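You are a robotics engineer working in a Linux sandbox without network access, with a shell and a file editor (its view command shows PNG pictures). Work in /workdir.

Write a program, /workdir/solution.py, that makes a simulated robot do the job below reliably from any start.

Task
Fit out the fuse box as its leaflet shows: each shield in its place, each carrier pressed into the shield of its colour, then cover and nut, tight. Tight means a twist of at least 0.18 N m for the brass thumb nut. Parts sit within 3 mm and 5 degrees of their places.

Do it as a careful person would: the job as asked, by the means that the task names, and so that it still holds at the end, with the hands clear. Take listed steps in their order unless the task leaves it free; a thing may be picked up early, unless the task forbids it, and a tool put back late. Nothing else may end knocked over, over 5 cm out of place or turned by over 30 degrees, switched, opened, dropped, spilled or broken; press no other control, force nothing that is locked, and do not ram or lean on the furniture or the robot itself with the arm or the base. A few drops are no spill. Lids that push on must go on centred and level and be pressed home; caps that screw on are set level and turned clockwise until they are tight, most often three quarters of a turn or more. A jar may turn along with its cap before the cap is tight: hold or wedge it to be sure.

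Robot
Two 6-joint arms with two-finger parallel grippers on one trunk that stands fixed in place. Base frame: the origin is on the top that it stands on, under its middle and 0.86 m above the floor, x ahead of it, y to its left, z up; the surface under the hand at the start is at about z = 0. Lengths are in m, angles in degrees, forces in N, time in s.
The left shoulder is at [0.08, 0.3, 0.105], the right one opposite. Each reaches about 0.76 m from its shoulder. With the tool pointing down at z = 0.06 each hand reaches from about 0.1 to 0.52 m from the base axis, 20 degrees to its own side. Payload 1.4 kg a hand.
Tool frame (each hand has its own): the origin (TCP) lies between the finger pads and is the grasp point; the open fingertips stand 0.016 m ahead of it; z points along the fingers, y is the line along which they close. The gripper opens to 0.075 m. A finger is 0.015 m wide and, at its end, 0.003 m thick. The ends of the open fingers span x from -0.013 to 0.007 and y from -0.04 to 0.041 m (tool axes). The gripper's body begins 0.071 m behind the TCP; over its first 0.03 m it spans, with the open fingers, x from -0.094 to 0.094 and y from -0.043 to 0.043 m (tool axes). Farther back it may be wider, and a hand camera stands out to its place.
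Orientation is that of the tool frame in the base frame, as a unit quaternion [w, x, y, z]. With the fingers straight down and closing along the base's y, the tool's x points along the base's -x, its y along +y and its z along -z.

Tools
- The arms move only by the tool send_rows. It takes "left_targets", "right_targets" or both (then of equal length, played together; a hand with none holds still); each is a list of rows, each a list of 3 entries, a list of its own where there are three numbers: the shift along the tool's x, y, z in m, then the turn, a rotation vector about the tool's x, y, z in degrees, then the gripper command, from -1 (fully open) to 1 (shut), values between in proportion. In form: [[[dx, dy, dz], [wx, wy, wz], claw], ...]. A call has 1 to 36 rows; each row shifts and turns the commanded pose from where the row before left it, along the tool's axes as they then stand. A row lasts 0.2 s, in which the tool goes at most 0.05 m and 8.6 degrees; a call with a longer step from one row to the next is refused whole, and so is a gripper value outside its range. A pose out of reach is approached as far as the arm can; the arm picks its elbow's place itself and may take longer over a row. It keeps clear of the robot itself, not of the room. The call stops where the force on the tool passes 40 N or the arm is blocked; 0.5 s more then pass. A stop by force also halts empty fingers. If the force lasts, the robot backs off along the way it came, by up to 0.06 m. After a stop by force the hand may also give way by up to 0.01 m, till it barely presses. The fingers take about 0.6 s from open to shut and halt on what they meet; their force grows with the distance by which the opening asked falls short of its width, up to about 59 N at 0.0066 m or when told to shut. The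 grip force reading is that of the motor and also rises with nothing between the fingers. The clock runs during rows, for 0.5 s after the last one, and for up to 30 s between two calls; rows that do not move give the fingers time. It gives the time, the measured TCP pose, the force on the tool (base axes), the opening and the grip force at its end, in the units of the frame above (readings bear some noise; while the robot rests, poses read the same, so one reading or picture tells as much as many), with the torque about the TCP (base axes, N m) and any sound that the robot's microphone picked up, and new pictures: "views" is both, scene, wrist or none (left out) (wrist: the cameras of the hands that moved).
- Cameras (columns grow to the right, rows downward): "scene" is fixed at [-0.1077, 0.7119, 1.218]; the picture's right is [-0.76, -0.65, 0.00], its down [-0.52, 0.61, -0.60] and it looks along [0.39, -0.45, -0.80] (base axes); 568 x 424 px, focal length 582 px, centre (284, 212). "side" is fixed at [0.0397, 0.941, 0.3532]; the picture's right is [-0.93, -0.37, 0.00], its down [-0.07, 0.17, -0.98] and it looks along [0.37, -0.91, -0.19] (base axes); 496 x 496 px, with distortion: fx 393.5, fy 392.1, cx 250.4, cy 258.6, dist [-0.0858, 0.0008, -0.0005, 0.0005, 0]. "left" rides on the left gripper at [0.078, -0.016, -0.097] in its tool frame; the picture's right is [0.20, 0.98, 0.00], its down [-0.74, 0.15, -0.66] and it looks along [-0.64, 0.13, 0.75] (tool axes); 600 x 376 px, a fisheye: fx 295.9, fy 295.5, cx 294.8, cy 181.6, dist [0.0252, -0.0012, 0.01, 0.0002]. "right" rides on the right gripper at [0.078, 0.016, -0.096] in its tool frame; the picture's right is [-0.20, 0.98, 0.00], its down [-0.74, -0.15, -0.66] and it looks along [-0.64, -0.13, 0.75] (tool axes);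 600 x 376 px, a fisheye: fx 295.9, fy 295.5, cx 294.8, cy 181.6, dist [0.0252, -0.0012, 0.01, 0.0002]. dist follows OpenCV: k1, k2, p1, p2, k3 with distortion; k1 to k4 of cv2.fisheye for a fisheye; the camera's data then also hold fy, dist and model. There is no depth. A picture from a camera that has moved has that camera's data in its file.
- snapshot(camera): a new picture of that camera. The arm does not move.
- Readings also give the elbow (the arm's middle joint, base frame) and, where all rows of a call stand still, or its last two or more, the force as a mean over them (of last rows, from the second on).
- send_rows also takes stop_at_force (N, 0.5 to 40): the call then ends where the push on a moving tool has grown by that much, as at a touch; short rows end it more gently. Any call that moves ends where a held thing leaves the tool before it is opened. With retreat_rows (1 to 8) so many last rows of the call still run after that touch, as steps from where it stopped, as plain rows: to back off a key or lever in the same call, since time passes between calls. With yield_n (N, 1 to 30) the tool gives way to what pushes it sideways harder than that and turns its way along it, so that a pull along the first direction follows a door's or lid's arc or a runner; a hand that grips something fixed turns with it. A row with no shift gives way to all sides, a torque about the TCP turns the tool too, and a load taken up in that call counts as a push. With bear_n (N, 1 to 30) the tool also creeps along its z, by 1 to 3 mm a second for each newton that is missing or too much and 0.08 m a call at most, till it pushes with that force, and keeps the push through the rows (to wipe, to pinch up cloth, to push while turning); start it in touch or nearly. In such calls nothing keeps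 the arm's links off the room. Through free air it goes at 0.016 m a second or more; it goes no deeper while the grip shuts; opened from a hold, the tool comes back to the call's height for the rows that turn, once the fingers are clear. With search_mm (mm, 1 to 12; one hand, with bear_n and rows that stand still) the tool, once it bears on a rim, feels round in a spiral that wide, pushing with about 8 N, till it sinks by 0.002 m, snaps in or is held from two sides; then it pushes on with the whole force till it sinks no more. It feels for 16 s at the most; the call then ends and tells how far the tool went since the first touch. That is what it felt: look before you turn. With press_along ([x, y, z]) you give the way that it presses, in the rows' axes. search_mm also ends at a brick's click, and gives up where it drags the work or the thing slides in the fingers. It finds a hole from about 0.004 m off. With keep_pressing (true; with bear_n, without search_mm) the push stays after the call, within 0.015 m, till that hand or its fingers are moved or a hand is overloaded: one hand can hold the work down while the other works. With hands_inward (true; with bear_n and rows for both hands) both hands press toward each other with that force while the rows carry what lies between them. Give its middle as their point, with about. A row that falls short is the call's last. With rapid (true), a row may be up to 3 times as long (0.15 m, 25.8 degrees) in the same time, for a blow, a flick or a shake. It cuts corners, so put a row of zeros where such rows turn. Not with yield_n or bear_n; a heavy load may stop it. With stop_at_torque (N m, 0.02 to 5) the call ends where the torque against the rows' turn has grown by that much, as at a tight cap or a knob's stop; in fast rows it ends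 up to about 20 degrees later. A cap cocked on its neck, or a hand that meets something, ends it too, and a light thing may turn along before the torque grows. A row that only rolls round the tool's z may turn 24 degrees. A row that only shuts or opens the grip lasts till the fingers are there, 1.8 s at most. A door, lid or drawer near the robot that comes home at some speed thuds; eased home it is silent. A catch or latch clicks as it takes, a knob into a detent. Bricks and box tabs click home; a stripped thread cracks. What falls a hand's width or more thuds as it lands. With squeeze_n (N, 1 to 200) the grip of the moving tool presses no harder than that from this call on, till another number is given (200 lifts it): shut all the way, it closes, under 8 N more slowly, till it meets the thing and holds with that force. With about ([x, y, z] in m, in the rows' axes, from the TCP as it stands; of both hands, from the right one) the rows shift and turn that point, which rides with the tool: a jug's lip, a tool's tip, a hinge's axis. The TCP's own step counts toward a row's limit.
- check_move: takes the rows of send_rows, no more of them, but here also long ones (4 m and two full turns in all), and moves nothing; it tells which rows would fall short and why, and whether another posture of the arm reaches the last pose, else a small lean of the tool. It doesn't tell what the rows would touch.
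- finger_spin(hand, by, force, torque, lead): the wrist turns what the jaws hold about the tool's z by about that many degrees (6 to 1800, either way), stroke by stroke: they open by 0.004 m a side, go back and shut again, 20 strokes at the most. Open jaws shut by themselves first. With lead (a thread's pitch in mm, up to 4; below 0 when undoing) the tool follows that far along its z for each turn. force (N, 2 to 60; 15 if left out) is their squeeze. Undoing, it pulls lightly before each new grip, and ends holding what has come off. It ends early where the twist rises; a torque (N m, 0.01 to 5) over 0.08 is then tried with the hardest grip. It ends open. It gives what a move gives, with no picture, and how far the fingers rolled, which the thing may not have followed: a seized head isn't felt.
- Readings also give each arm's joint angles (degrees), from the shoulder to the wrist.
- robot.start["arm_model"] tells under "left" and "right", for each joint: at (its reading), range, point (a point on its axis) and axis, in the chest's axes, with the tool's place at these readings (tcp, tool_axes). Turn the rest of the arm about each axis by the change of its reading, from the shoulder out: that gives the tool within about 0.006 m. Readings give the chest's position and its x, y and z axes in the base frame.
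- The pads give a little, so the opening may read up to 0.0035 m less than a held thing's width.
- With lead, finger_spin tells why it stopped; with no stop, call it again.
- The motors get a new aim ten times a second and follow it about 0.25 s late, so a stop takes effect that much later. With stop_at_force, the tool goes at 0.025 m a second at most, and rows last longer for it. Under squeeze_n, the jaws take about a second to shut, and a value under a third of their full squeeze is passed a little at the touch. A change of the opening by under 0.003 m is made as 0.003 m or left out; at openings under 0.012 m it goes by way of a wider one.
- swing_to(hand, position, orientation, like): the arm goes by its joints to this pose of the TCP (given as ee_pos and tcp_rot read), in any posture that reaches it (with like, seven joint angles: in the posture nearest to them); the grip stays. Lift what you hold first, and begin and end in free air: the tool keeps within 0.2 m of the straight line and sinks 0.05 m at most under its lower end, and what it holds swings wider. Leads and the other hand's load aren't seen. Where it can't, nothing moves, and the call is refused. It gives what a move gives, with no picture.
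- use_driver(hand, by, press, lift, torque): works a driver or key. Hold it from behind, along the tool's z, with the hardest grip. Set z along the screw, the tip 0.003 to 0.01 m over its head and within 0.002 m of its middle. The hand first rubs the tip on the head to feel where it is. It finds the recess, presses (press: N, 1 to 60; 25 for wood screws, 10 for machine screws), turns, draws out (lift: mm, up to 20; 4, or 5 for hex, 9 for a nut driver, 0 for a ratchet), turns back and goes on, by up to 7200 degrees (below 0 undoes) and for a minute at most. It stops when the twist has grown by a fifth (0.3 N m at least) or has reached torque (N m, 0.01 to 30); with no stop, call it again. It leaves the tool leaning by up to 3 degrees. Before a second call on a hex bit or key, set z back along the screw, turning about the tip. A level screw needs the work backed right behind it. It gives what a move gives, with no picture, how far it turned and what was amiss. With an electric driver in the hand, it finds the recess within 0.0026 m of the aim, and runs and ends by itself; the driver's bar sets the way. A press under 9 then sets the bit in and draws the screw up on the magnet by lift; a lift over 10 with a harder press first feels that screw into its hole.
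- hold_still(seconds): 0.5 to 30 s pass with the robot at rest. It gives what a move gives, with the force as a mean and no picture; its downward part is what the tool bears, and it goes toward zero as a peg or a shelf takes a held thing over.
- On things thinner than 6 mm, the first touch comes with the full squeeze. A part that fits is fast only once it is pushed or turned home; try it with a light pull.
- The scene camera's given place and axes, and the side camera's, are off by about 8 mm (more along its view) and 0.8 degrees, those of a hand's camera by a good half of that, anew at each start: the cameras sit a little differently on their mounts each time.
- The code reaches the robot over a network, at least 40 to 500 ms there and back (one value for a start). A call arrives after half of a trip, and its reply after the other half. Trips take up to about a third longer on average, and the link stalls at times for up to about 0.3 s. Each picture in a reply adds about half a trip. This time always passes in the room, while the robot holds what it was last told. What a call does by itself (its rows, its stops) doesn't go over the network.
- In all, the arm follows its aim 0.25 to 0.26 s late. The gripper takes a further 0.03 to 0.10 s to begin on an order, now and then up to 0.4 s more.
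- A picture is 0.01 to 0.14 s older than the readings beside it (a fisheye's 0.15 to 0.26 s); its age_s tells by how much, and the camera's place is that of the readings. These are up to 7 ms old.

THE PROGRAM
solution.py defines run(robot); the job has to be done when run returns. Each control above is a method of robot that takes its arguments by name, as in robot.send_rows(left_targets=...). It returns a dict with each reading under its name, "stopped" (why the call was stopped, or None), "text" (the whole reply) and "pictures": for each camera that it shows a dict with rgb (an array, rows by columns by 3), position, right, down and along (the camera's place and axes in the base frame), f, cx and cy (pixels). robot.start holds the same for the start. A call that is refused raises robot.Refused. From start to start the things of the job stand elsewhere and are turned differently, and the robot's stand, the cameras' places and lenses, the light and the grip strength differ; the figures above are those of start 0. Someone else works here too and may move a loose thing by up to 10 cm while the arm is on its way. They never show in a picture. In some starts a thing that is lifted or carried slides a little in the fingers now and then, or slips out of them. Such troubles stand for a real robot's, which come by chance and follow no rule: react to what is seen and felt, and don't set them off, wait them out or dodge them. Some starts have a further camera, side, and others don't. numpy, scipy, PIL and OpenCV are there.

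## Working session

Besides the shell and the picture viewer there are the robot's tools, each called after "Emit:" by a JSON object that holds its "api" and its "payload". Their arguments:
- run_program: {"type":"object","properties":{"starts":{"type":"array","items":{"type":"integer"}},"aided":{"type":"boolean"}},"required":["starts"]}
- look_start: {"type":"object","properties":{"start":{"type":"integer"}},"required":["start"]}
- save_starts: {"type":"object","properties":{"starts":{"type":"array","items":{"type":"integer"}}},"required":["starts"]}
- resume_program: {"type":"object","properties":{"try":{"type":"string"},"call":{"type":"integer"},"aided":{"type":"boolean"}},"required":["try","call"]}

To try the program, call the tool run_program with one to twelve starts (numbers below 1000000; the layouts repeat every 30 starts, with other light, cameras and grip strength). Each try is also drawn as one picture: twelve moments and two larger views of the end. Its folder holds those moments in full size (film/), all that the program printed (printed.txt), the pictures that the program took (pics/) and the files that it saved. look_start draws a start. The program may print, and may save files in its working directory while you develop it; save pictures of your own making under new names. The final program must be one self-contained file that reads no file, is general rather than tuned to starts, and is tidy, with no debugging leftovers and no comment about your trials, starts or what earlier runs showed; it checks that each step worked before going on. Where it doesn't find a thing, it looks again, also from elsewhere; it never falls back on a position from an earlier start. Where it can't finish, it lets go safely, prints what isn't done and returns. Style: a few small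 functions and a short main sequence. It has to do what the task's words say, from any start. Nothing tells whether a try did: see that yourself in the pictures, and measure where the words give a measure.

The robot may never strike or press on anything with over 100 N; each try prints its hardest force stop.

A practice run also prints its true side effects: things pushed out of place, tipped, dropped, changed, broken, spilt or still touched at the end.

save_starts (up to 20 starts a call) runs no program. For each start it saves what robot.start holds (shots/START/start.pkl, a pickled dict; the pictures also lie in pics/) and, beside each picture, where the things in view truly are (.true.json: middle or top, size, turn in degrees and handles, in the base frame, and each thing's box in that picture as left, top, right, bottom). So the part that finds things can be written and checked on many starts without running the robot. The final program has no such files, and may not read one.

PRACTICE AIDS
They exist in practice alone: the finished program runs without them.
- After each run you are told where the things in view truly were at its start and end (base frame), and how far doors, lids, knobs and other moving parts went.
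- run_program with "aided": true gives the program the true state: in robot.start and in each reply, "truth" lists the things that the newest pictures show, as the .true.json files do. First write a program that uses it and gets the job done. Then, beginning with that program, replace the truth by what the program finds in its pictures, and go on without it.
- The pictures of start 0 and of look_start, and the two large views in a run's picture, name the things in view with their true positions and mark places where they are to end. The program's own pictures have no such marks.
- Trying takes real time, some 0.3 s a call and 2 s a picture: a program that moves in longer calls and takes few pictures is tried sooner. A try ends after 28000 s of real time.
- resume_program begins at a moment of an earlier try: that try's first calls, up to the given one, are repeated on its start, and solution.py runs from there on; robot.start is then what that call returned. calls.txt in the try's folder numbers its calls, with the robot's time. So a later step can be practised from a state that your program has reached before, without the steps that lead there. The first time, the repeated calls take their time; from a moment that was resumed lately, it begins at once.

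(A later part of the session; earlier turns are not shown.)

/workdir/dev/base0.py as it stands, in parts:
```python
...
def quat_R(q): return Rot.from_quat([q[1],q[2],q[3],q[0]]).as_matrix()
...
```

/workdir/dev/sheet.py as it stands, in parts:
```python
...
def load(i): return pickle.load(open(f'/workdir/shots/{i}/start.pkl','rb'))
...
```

View /workdir/dev/t.png

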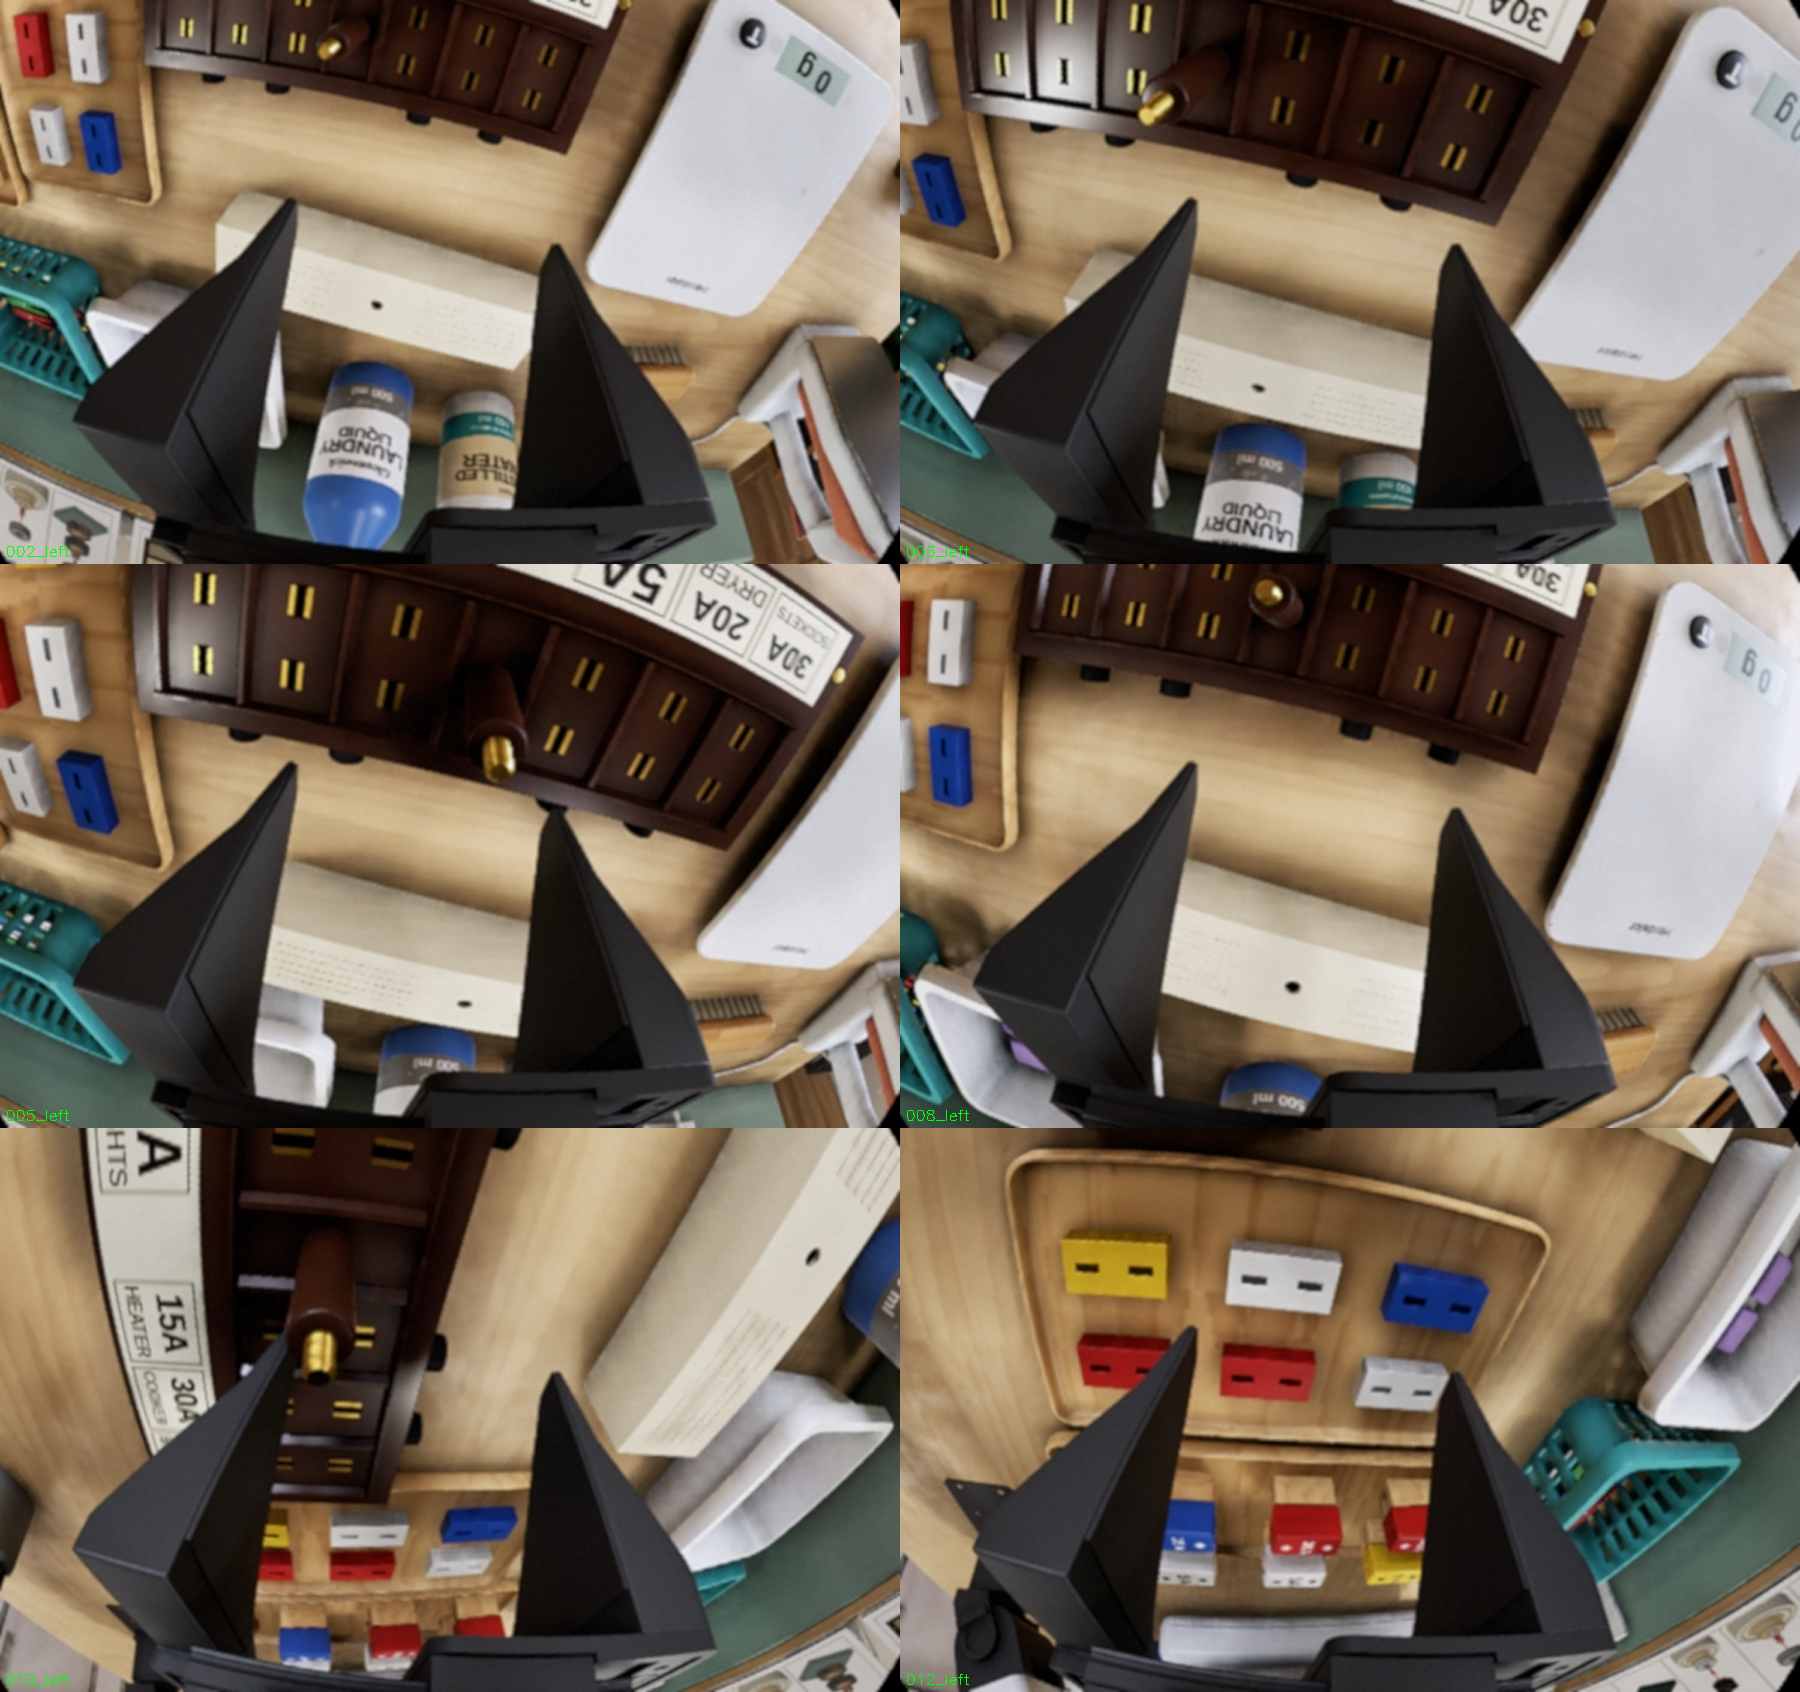

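View /workdir/dev/t2.png

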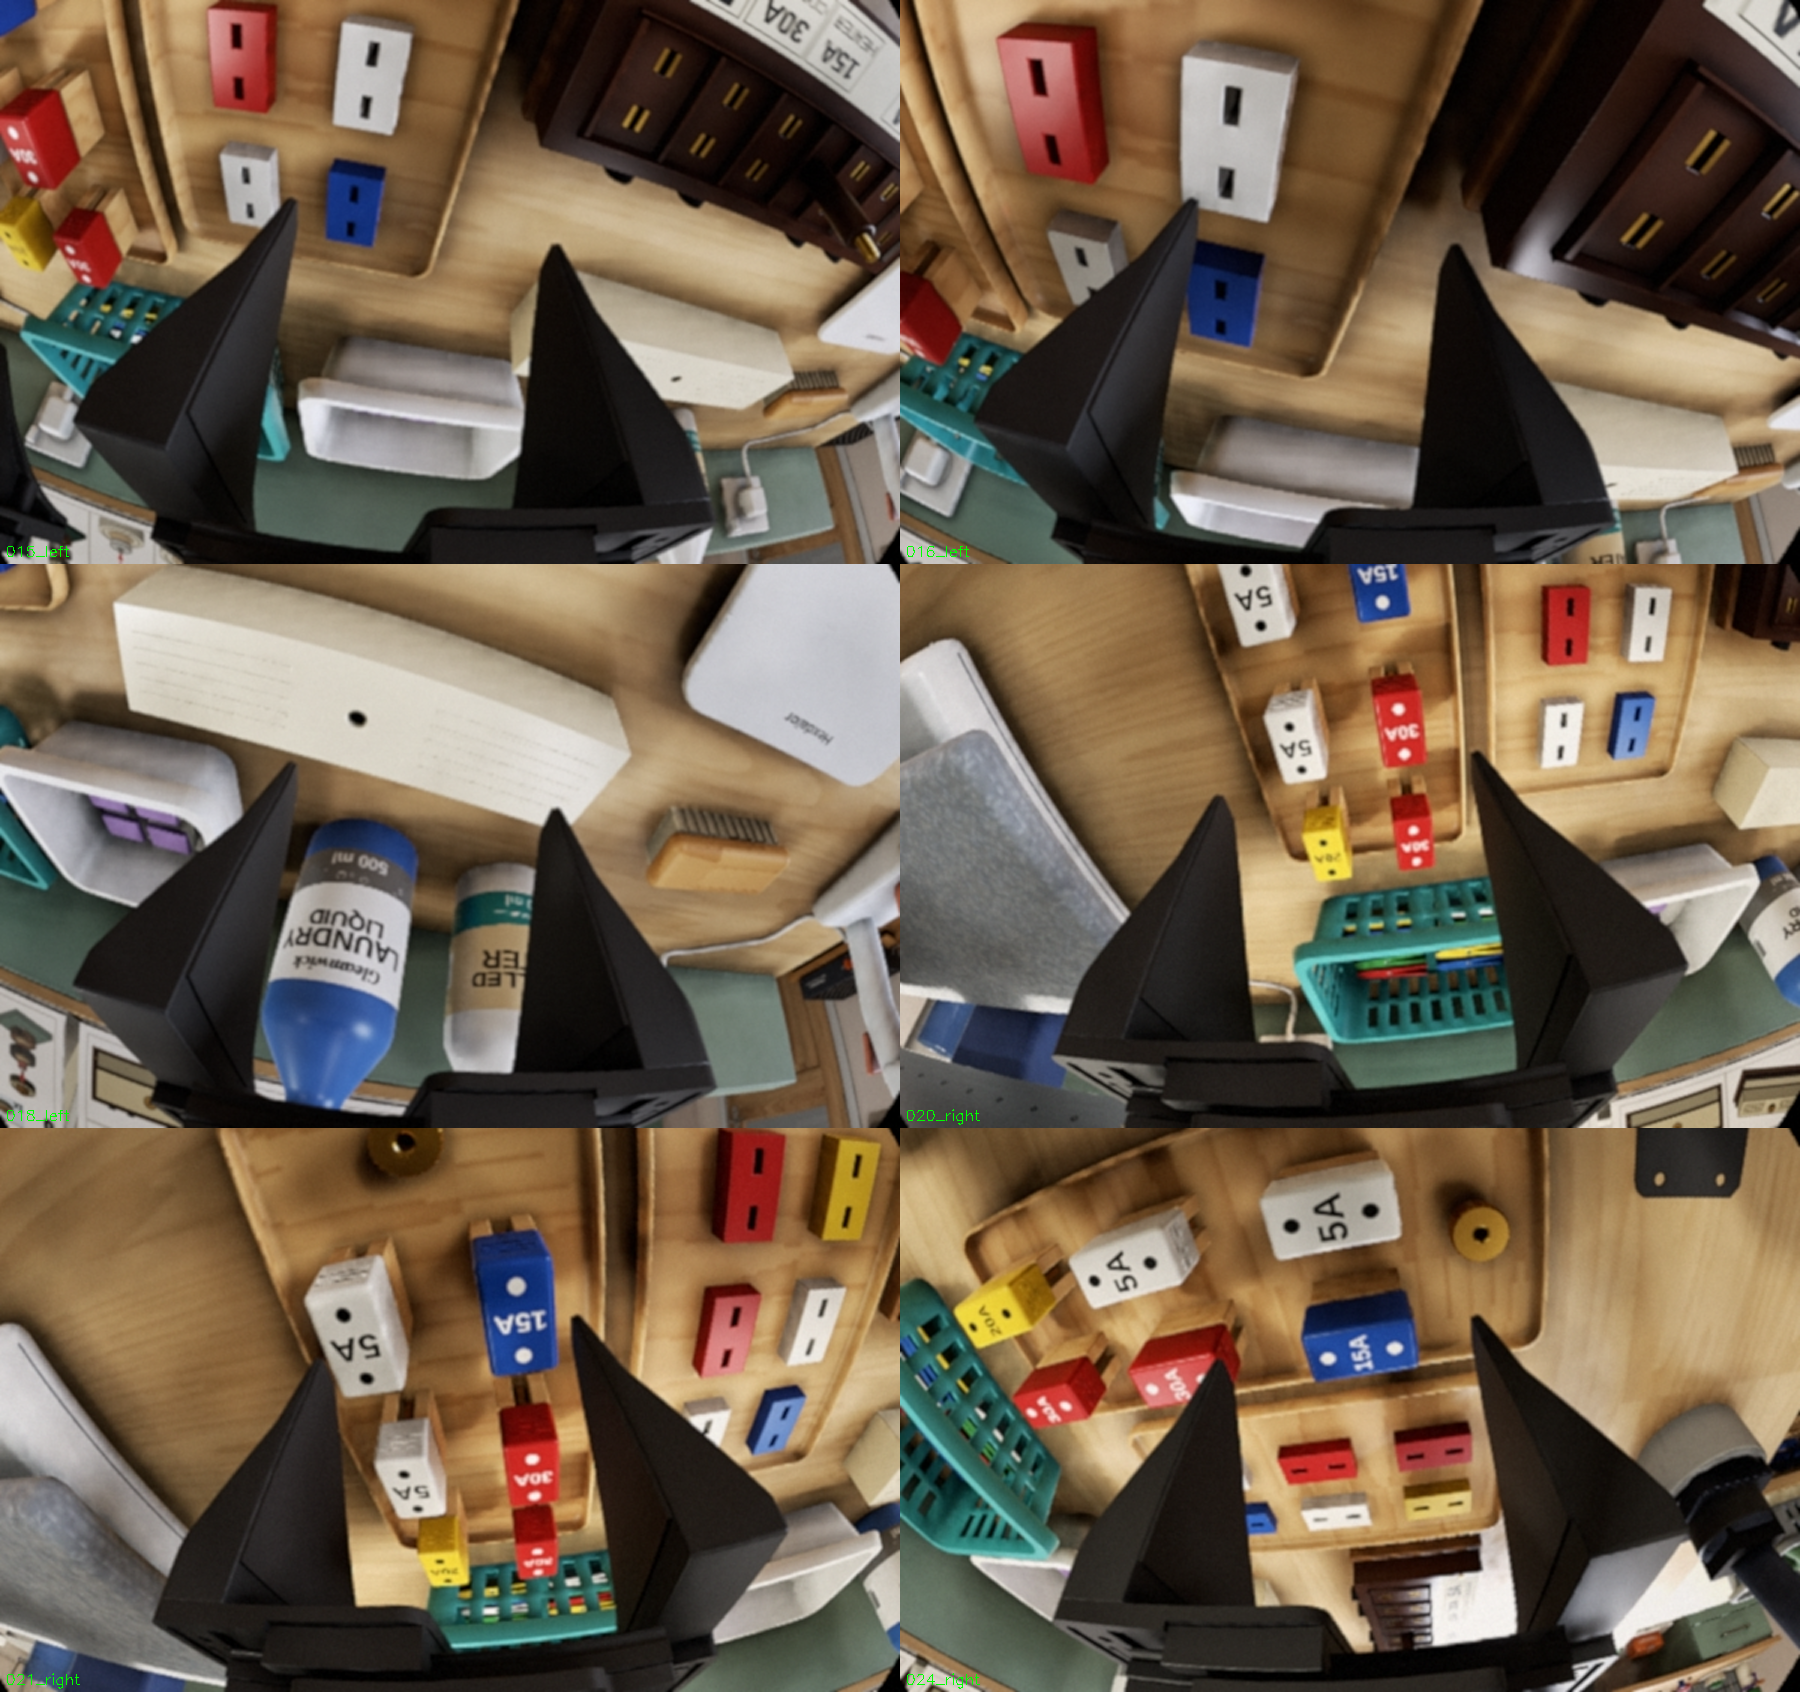

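```bash
cd /workdir
cat > dev/kin.py <<'E'
import numpy as np
from scipy.spatial.transform import Rotation as Rot
def rotv(v):
    t=np.linalg.norm(v)
    if t<1e-12: return np.eye(3)
    k=v/t;K=np.array([[0,-k[2],k[1]],[k[2],0,-k[0]],[-k[1],k[0],0]])
    return np.eye(3)+np.sin(t)*K+(1-np.cos(t))*K@K
J=[0,1,3,4,5,6]
class Kin:
    def __init__(s,start,side):
        m=start['arm_model'][side];c=np.array(start['chest position'])
        s.q0=np.radians(np.array(m['at'])[J]);s.lim=np.radians(np.array(m['range'])[J])
        s.pt=np.array(m['point'])[J]+c;s.ax=np.array(m['axis'])[J];s.ax/=np.linalg.norm(s.ax,axis=1)[:,None]
        s.p0=np.array(m['tcp'])+c;s.R0=Rot.from_matrix(np.array(m['tool_axes']).T).as_matrix()
    def fk(s,q):
        R=np.eye(3);t=np.zeros(3);A=[];P=[]
        for k in range(6):
            A.append(R@s.ax[k]);P.append(R@s.pt[k]+t)
            Q=rotv(s.ax[k]*(q[k]-s.q0[k]));t=t+R@(s.pt[k]-Q@s.pt[k]);R=R@Q
        p=R@s.p0+t;A=np.array(A);P=np.array(P)
        return p,R@s.R0,np.vstack([np.cross(A,p-P).T,A.T]),P
    def ik(s,p,R,q=None,margin=np.radians(2)):
        q=s.q0.copy() if q is None else q.copy()
        for i in range(60):
            pp,RR,Jm,_=s.fk(q);e=np.r_[p-pp,0.2*Rot.from_matrix(R@RR.T).as_rotvec()]
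            if np.linalg.norm(e)<1e-4: return q
            Jm=Jm*np.r_[1,1,1,.2,.2,.2][:,None]
            d=np.linalg.solve(Jm.T@Jm+1e-4*np.eye(6),Jm.T@e);d*=min(1,0.4/np.abs(d).max())
            q=np.clip(q+d,s.lim[:,0]+margin,s.lim[:,1]-margin)
        return None
E
cat > dev/t1.py <<'E'
import sys,pickle;sys.path.insert(0,'/workdir/dev')
from kin import *
from base0 import quat_R
np.set_printoptions(precision=1,suppress=True,linewidth=200)
L=pickle.load(open('/workdir/runs/003_start0/log.pkl','rb'))
K={s:Kin(L[0],s) for s in('left','right')}
for r in L[::3]:
  for s in K:
    p,R,_,_=K[s].fk(np.radians(np.array(r[s+'_joint angles'])[J]))
    print(s,(p-r[s+'_ee_pos'])*1000,np.degrees(Rot.from_matrix(R@quat_R(r[s+'_tcp_rot']).T).as_rotvec()),end='  ')
  print()
DOWN=np.diag([-1.,1.,-1.])
def pose(yaw,tilt): # tilt>0: fingers point away from camera side (camera low)
    return rotv(np.array([0,0,np.radians(yaw)]))@rotv(np.array([0,-np.radians(tilt),0]))@DOWN
def maxtilt(s,p,yaw):
    o=''
    for t in (-30,-20,-10,0,10,20,30,40):
        q=K[s].ik(np.array(p),pose(yaw,t)); o+= ('  -- ' if q is None else '%4d '%np.degrees(q[2]))
    return o
print('tilt -30..40; elbow angle')
for s,yaw,ps in [('left',-90,[(0.402,-0.113,0.012),(0.402,-0.113,0.07),(0.352,-0.063,0.012),(0.352,-0.063,0.08),(0.2,0.04,0.05),(0.33,0.04,0.05),(0.33,0.04,0.12),(0.19,0.29,0.05),(0.19,0.29,0.12),(0.24,0.335,0.05),(0.47,0.14,0.04),(0.47,0.14,0.14),(0.32,0.14,0.15),(0.2,0.14,0.15)]),
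  ('right',90,[(0.24,0.145,0.075),(0.24,0.145,0.11),(0.3,0.1,0.11),(0.47,-0.28,0.045),(0.47,-0.28,0.09),(0.2,-0.25,0.045),(0.145,-0.2,0.012),(0.153,-0.254,0.012),(0.4,-0.13,0.09),(0.24,0.21,0.08),(0.24,0.27,0.08),(0.24,0.335,0.08)]),
  ('right',0,[(0.145,-0.2,0.012),(0.153,-0.254,0.012),(0.153,-0.254,0.08),(0.47,-0.28,0.045),(0.24,0.145,0.075),(0.24,0.145,0.11)])]:
    for p in ps: print(s,yaw,'%-24s'%str(p),maxtilt(s,p,yaw))
E
python3 dev/t1.py; cd runs/003_start0; python3 - <<'E'
import cv2,numpy as np
a=[cv2.imread(f) for f in ['pics/012_scene.png','pics/024_scene.png','pics/000_side.png','/workdir/shots/4/pics/000_scene.png','/workdir/shots/3/pics/000_scene.png','/workdir/shots/4/pics/000_side.png']]
c=[a[0][120:280,230:430],a[1][100:260,330:530],a[2][150:310,100:300],a[3][130:290,230:430],a[4][150:310,0:200],a[5][150:310,150:350]]
c=[cv2.resize(x,None,fx=3,fy=3,interpolation=cv2.INTER_CUBIC) for x in c]
c=[(255*(x/255.)**0.6).astype(np.uint8) for x in c]
cv2.imwrite('/workdir/dev/t.png',np.vstack([np.hstack(c[:3]),np.hstack(c[3:])]))
E
```

```text
left [-0.2  0.2 -0.1] [0.  0.  0.1]  right [ 0.1 -0.   0.1] [ 0.  -0.1 -0.1]  
left [-0.3  0.2 -0.4] [0.1 0.1 0. ]  right [-0.3 -0.1 -0.3] [-0.1 -0.  -0.1]  
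left [ 0.1 -0.2 -0.2] [-0.1 -0.   0. ]  right [-0.3 -0.1 -0.3] [-0.1 -0.  -0.1]  
left [-0.2 -0.5 -0.1] [-0.1  0.  -0. ]  right [-0.3 -0.1 -0.3] [-0.1 -0.  -0.1]  
left [0.  0.1 0.3] [ 0.  -0.1  0.1]  right [-0.3 -0.1 -0.3] [-0.1 -0.   0.1]  
left [-0.1  0.2 -0.2] [-0.  0.  0.]  right [-0.3 -0.1 -0.3] [-0.1 -0.  -0.1]  
left [ 0.   0.2 -0.6] [-0.1  0.1  0.1]  right [-0.3 -0.1 -0.3] [-0.1 -0.  -0.1]  
left [ 0.3  0.1 -0.2] [-0.1 -0.   0.1]  right [ 0.1  0.2 -0.1] [-0.  -0.1 -0. ]  
tilt -30..40; elbow angle
left -90 (0.402, -0.113, 0.012)     --   --   --   --   --   35   59   75 
left -90 (0.402, -0.113, 0.07)      --   --   --   --   --   --   46   66 
left -90 (0.352, -0.063, 0.012)     --   --   --   39   61   76   89  100 
left -90 (0.352, -0.063, 0.08)      --   --   --   --   44   63   78   90 
left -90 (0.2, 0.04, 0.05)          --   85   94  103  112  121  130  139 
left -90 (0.33, 0.04, 0.05)         --   --   71   81   91   99  108  116 
left -90 (0.33, 0.04, 0.12)         --   --   --   66   76   86   95  103 
left -90 (0.19, 0.29, 0.05)        139  141  142  143  143  143  142   -- 
left -90 (0.19, 0.29, 0.12)         --  127  127  127  127  127   --   -- 
left -90 (0.24, 0.335, 0.05)       138  138  137  137  135  133   --   -- 
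left -90 (0.47, 0.14, 0.04)         --   --   52   61   68   75   80   84 
left -90 (0.47, 0.14, 0.14)         --   --   --   --   --   --   56   63 
left -90 (0.32, 0.14, 0.15)         --   --   --   84   89   94  100  105 
left -90 (0.2, 0.14, 0.15)          --   --   --  103  108  114  119  124 
right 90 (0.24, 0.145, 0.075)       --   --   --   --   32   61   79   94 
right 90 (0.24, 0.145, 0.11)        --   --   --   --   --   51   71   87 
right 90 (0.3, 0.1, 0.11)           --   --   --   --   --   56   74   88 
right 90 (0.47, -0.28, 0.045)       73   75   77   79   80   80   79   78 
right 90 (0.47, -0.28, 0.09)        65   67   69   70   70   71   71   70 
right 90 (0.2, -0.25, 0.045)       131  134  137  139  142  143  144  144 
right 90 (0.145, -0.2, 0.012)      130  136  141  146  150  155  158  161 
right 90 (0.153, -0.254, 0.012)    141  145  149  152  154  156  156  156 
right 90 (0.4, -0.13, 0.09)         --   --   68   75   81   87   93   98 
right 90 (0.24, 0.21, 0.08)         --   --   --   --   --   --   50   72 
right 90 (0.24, 0.27, 0.08)         --   --   --   --   --   --   --   42 
right 90 (0.24, 0.335, 0.08)        --   --   --   --   --   --   --   -- 
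right 0 (0.145, -0.2, 0.012)      132  137  142  146  150  154  157  158 
right 0 (0.153, -0.254, 0.012)    134  140  145  149  154  158  161  163 
right 0 (0.153, -0.254, 0.08)     126  129  132  136  139  142  145  147 
right 0 (0.47, -0.28, 0.045)       --   --   --   62   79   94  107  119 
right 0 (0.24, 0.145, 0.075)       --   --   --   --   --   47   56   63 
right 0 (0.24, 0.145, 0.11)        --   --   --   --   --   --   45   54 
```

View /workdir/dev/t.png

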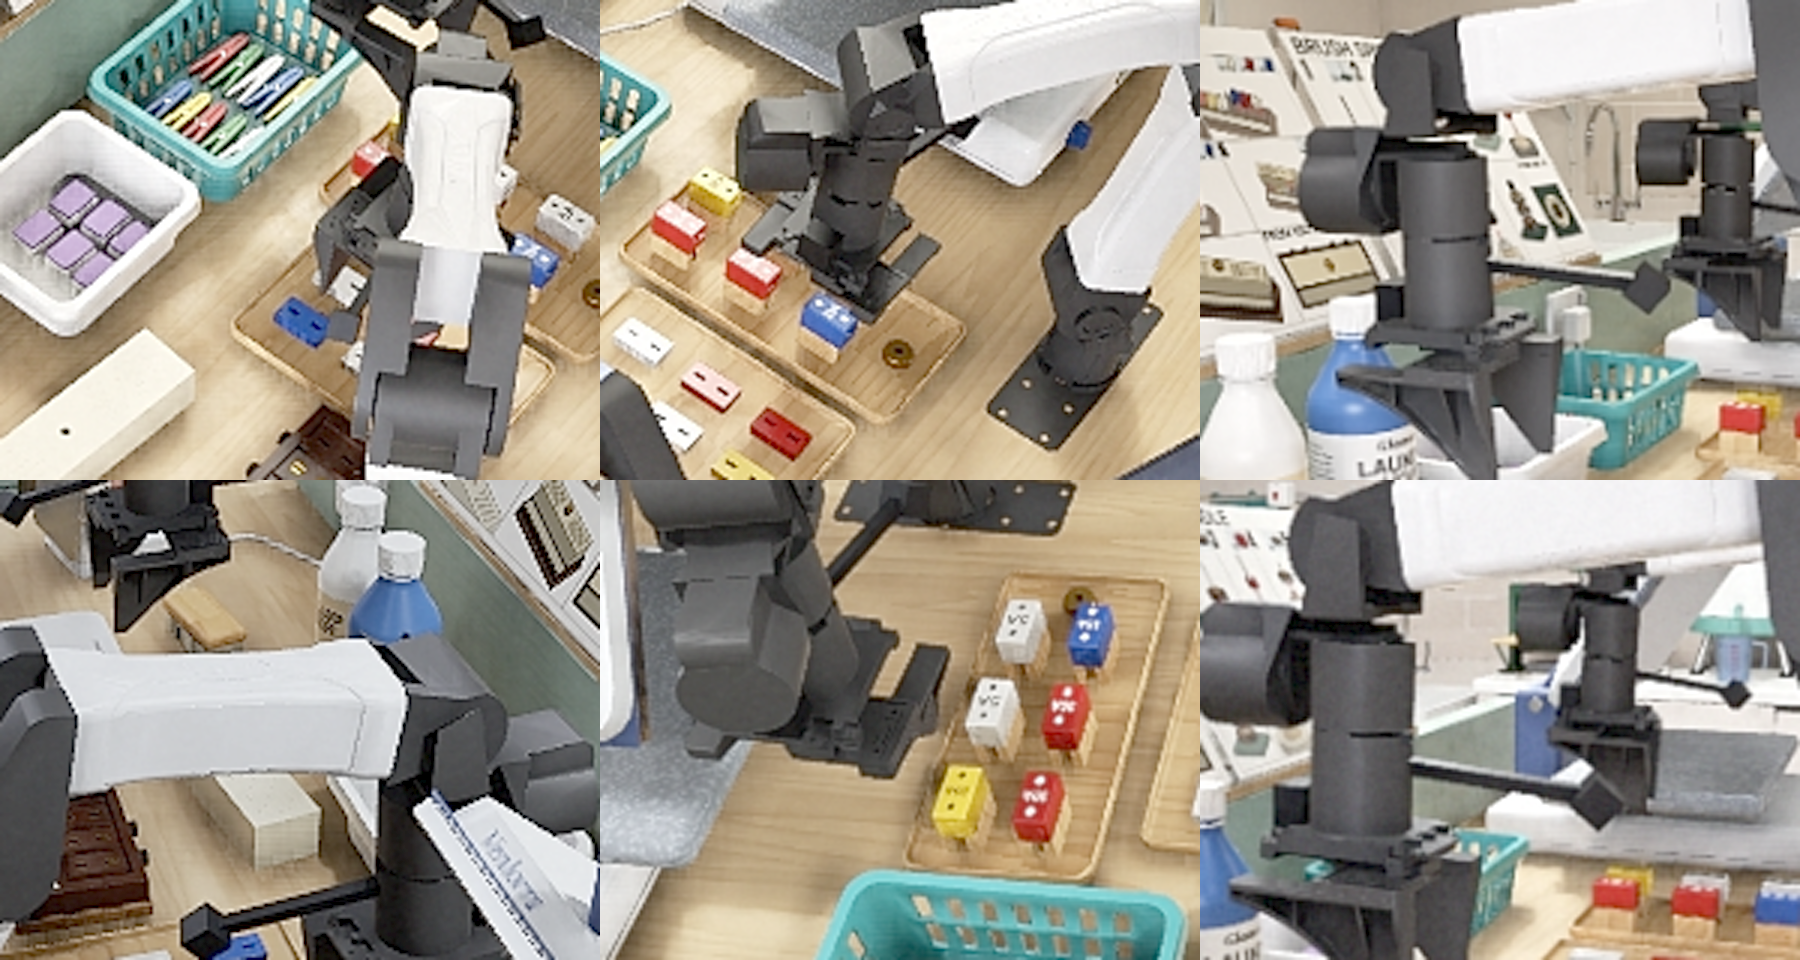

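```bash
cd /workdir
cat > dev/base1.py <<'E'
import sys;sys.path.insert(0,'/workdir/dev')
import numpy as np, pickle, cv2, os, time
from kin import *
LOG=[]
def quat_R(q): return Rot.from_quat([q[1],q[2],q[3],q[0]]).as_matrix()
DOWN=np.diag([-1.,1.,-1.])
def pose(yaw,tilt=0,roll=0):
    return rotv(np.array([0,0,np.radians(yaw)]))@rotv(np.array([0,-np.radians(tilt),0]))@rotv(np.array([np.radians(roll),0,0]))@DOWN
class Arm:
    def __init__(s,robot,side):
        s.robot=robot;s.side=side;s.grip=-1.;s.K=Kin(robot.start,side);s.cp=None;s.take(robot.start);s.cp=s.p.copy();s.cR=s.R.copy()
    def take(s,r):
        s.r=r;s.p=np.array(r[s.side+'_ee_pos']);s.R=quat_R(r[s.side+'_tcp_rot']);s.q=np.radians(np.array(r[s.side+'_joint angles'])[J])
        r=dict(r);r['side']=s.side;r['cmd']=None if s.cp is None else (s.cp.copy(),s.cR.copy());LOG.append(r);return r
    def rows(s,p,R,step=0.03,turn=8.,n=None):
        rv=Rot.from_matrix(s.cR.T@R).as_rotvec()
        n=n or max(1,int(np.ceil(max(np.linalg.norm(p-s.cp)/step,np.degrees(np.linalg.norm(rv))/turn))))
        rows=[];Rk=s.cR;dR=rotv(rv/n);q=s.q
        for k in range(n):
            rows.append([(Rk.T@(p-s.cp)/n).tolist(),np.degrees(rv/n).tolist(),s.grip]);Rk=Rk@dR
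            q=s.K.ik(s.cp+(p-s.cp)*(k+1)/n,Rk,q,np.radians(0.7))
            if q is None: print('UNREACHABLE',p,k,n);return None
        s.cp=np.array(p,float);s.cR=R
        return rows
    def send(s,rows,**k):
        return s.take(s.robot.send_rows(**{s.side+'_targets':rows},**k))
    def go(s,p,R=None,hold=1,step=0.03,n=None,**k):
        R=s.cR if R is None else R
        rows=s.rows(np.array(p,float),R,step,n=n)
        if rows is None: return
        r=s.send(rows+[[[0,0,0],[0,0,0],s.grip]]*hold,**k)
        s.show();return r
    def jaw(s,w,**k):
        s.grip=1-2*w/0.075
        r=s.send([[[0,0,0],[0,0,0],s.grip]]*2,**k);s.show('jaw');return r
    def show(s,tag=''):
        r=s.r
        print(tag,s.side,'t',r['time'],'cmd',np.round(s.cp*1000,1),'err',np.round((s.p-s.cp)*1000,1),'rot',np.round(np.degrees(Rot.from_matrix(s.R@s.cR.T).as_rotvec()),1),'F',r[s.side+'_contact_force'],'w',r[s.side+'_grip_width'],r[s.side+'_grip_force'],r['stopped'] or '')
def save():
    pickle.dump(LOG,open('log.pkl','wb'))
E
cat > dev/e2.py <<'E'
def run(robot):
    try:
        L=Arm(robot,'left');Rr=Arm(robot,'right')
        T={t['name']:t for t in robot.start['truth']}
        b=np.array(T['fuse box base']['centre']);b[2]=0
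        V=dict(views='wrist')
        Rr.go([0.3,-0.3,0.14],pose(0))
        L.go([L.cp[0],L.cp[1],0.14],pose(0))
        for d,y,t in [((-0.02,0,0.17),0,0),((0.0,0.06,0.125),0,0),((0.0,-0.06,0.125),0,0),((-0.03,0,0.125),0,-10),((0.0,0,0.15),-45,0),((0.01,-0.02,0.14),-90,0),((0.01,-0.09,0.13),-90,0),((0.01,-0.09,0.13),-90,20),((0.01,0.03,0.13),-90,0),((0.01,0.09,0.13),-90,0)]:
            L.go(b+d,pose(y,t),**V)
        L.jaw(0.046)
        for d,y,t in [((0.015,0.09,0.08),-90,0),((0.015,0.06,0.08),-90,0),((0.015,0.06,0.12),-90,0),((0.015,-0.06,0.12),-90,0),((0.015,-0.06,0.08),-90,0),((0.015,-0.09,0.08),-90,0)]:
            L.go(b+d,pose(y,t),**V)
        p=L.cp.copy()
        for d in [(1,0,0),(2,0,0),(3,0,0),(4,0,0),(2,0,0),(0,0,0),(0,1,0),(0,2,0),(0,3,0),(0,4,0),(0,2,0),(0,0,0),(0,0,1),(0,0,2),(0,0,3),(0,0,4),(0,0,2),(0,0,0)]:
            L.go(p+np.array(d)/1000,**(V if max(d) in(4,0) else {}))
        L.go(b+(0.015,-0.09,0.12),pose(-90),**V)
        for w in (0.075,0.06,0.026,0.012,0.0): L.jaw(w,**V)
        L.jaw(0.075)
        L.go(b+(0,0.1,0.14),pose(-60))
        Rr.go([0.25,-0.15,0.13],pose(45,0),**V)
        Rr.go([0.25,-0.05,0.13],pose(90,20),**V)
        for d,y,t in [((0.015,-0.09,0.12),90,22),((0.015,-0.095,0.085),90,22),((0.015,-0.08,0.125),90,30),((0.015,-0.11,0.125),80,20)]:
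            Rr.go(b+d,pose(y,t),**V)
        for w in (0.06,0.046,0.026,0.012,0.0): Rr.jaw(w,**V)
    finally: save()
E
cat dev/base1.py dev/e2.py > solution.py
```

```text
(no output)
```

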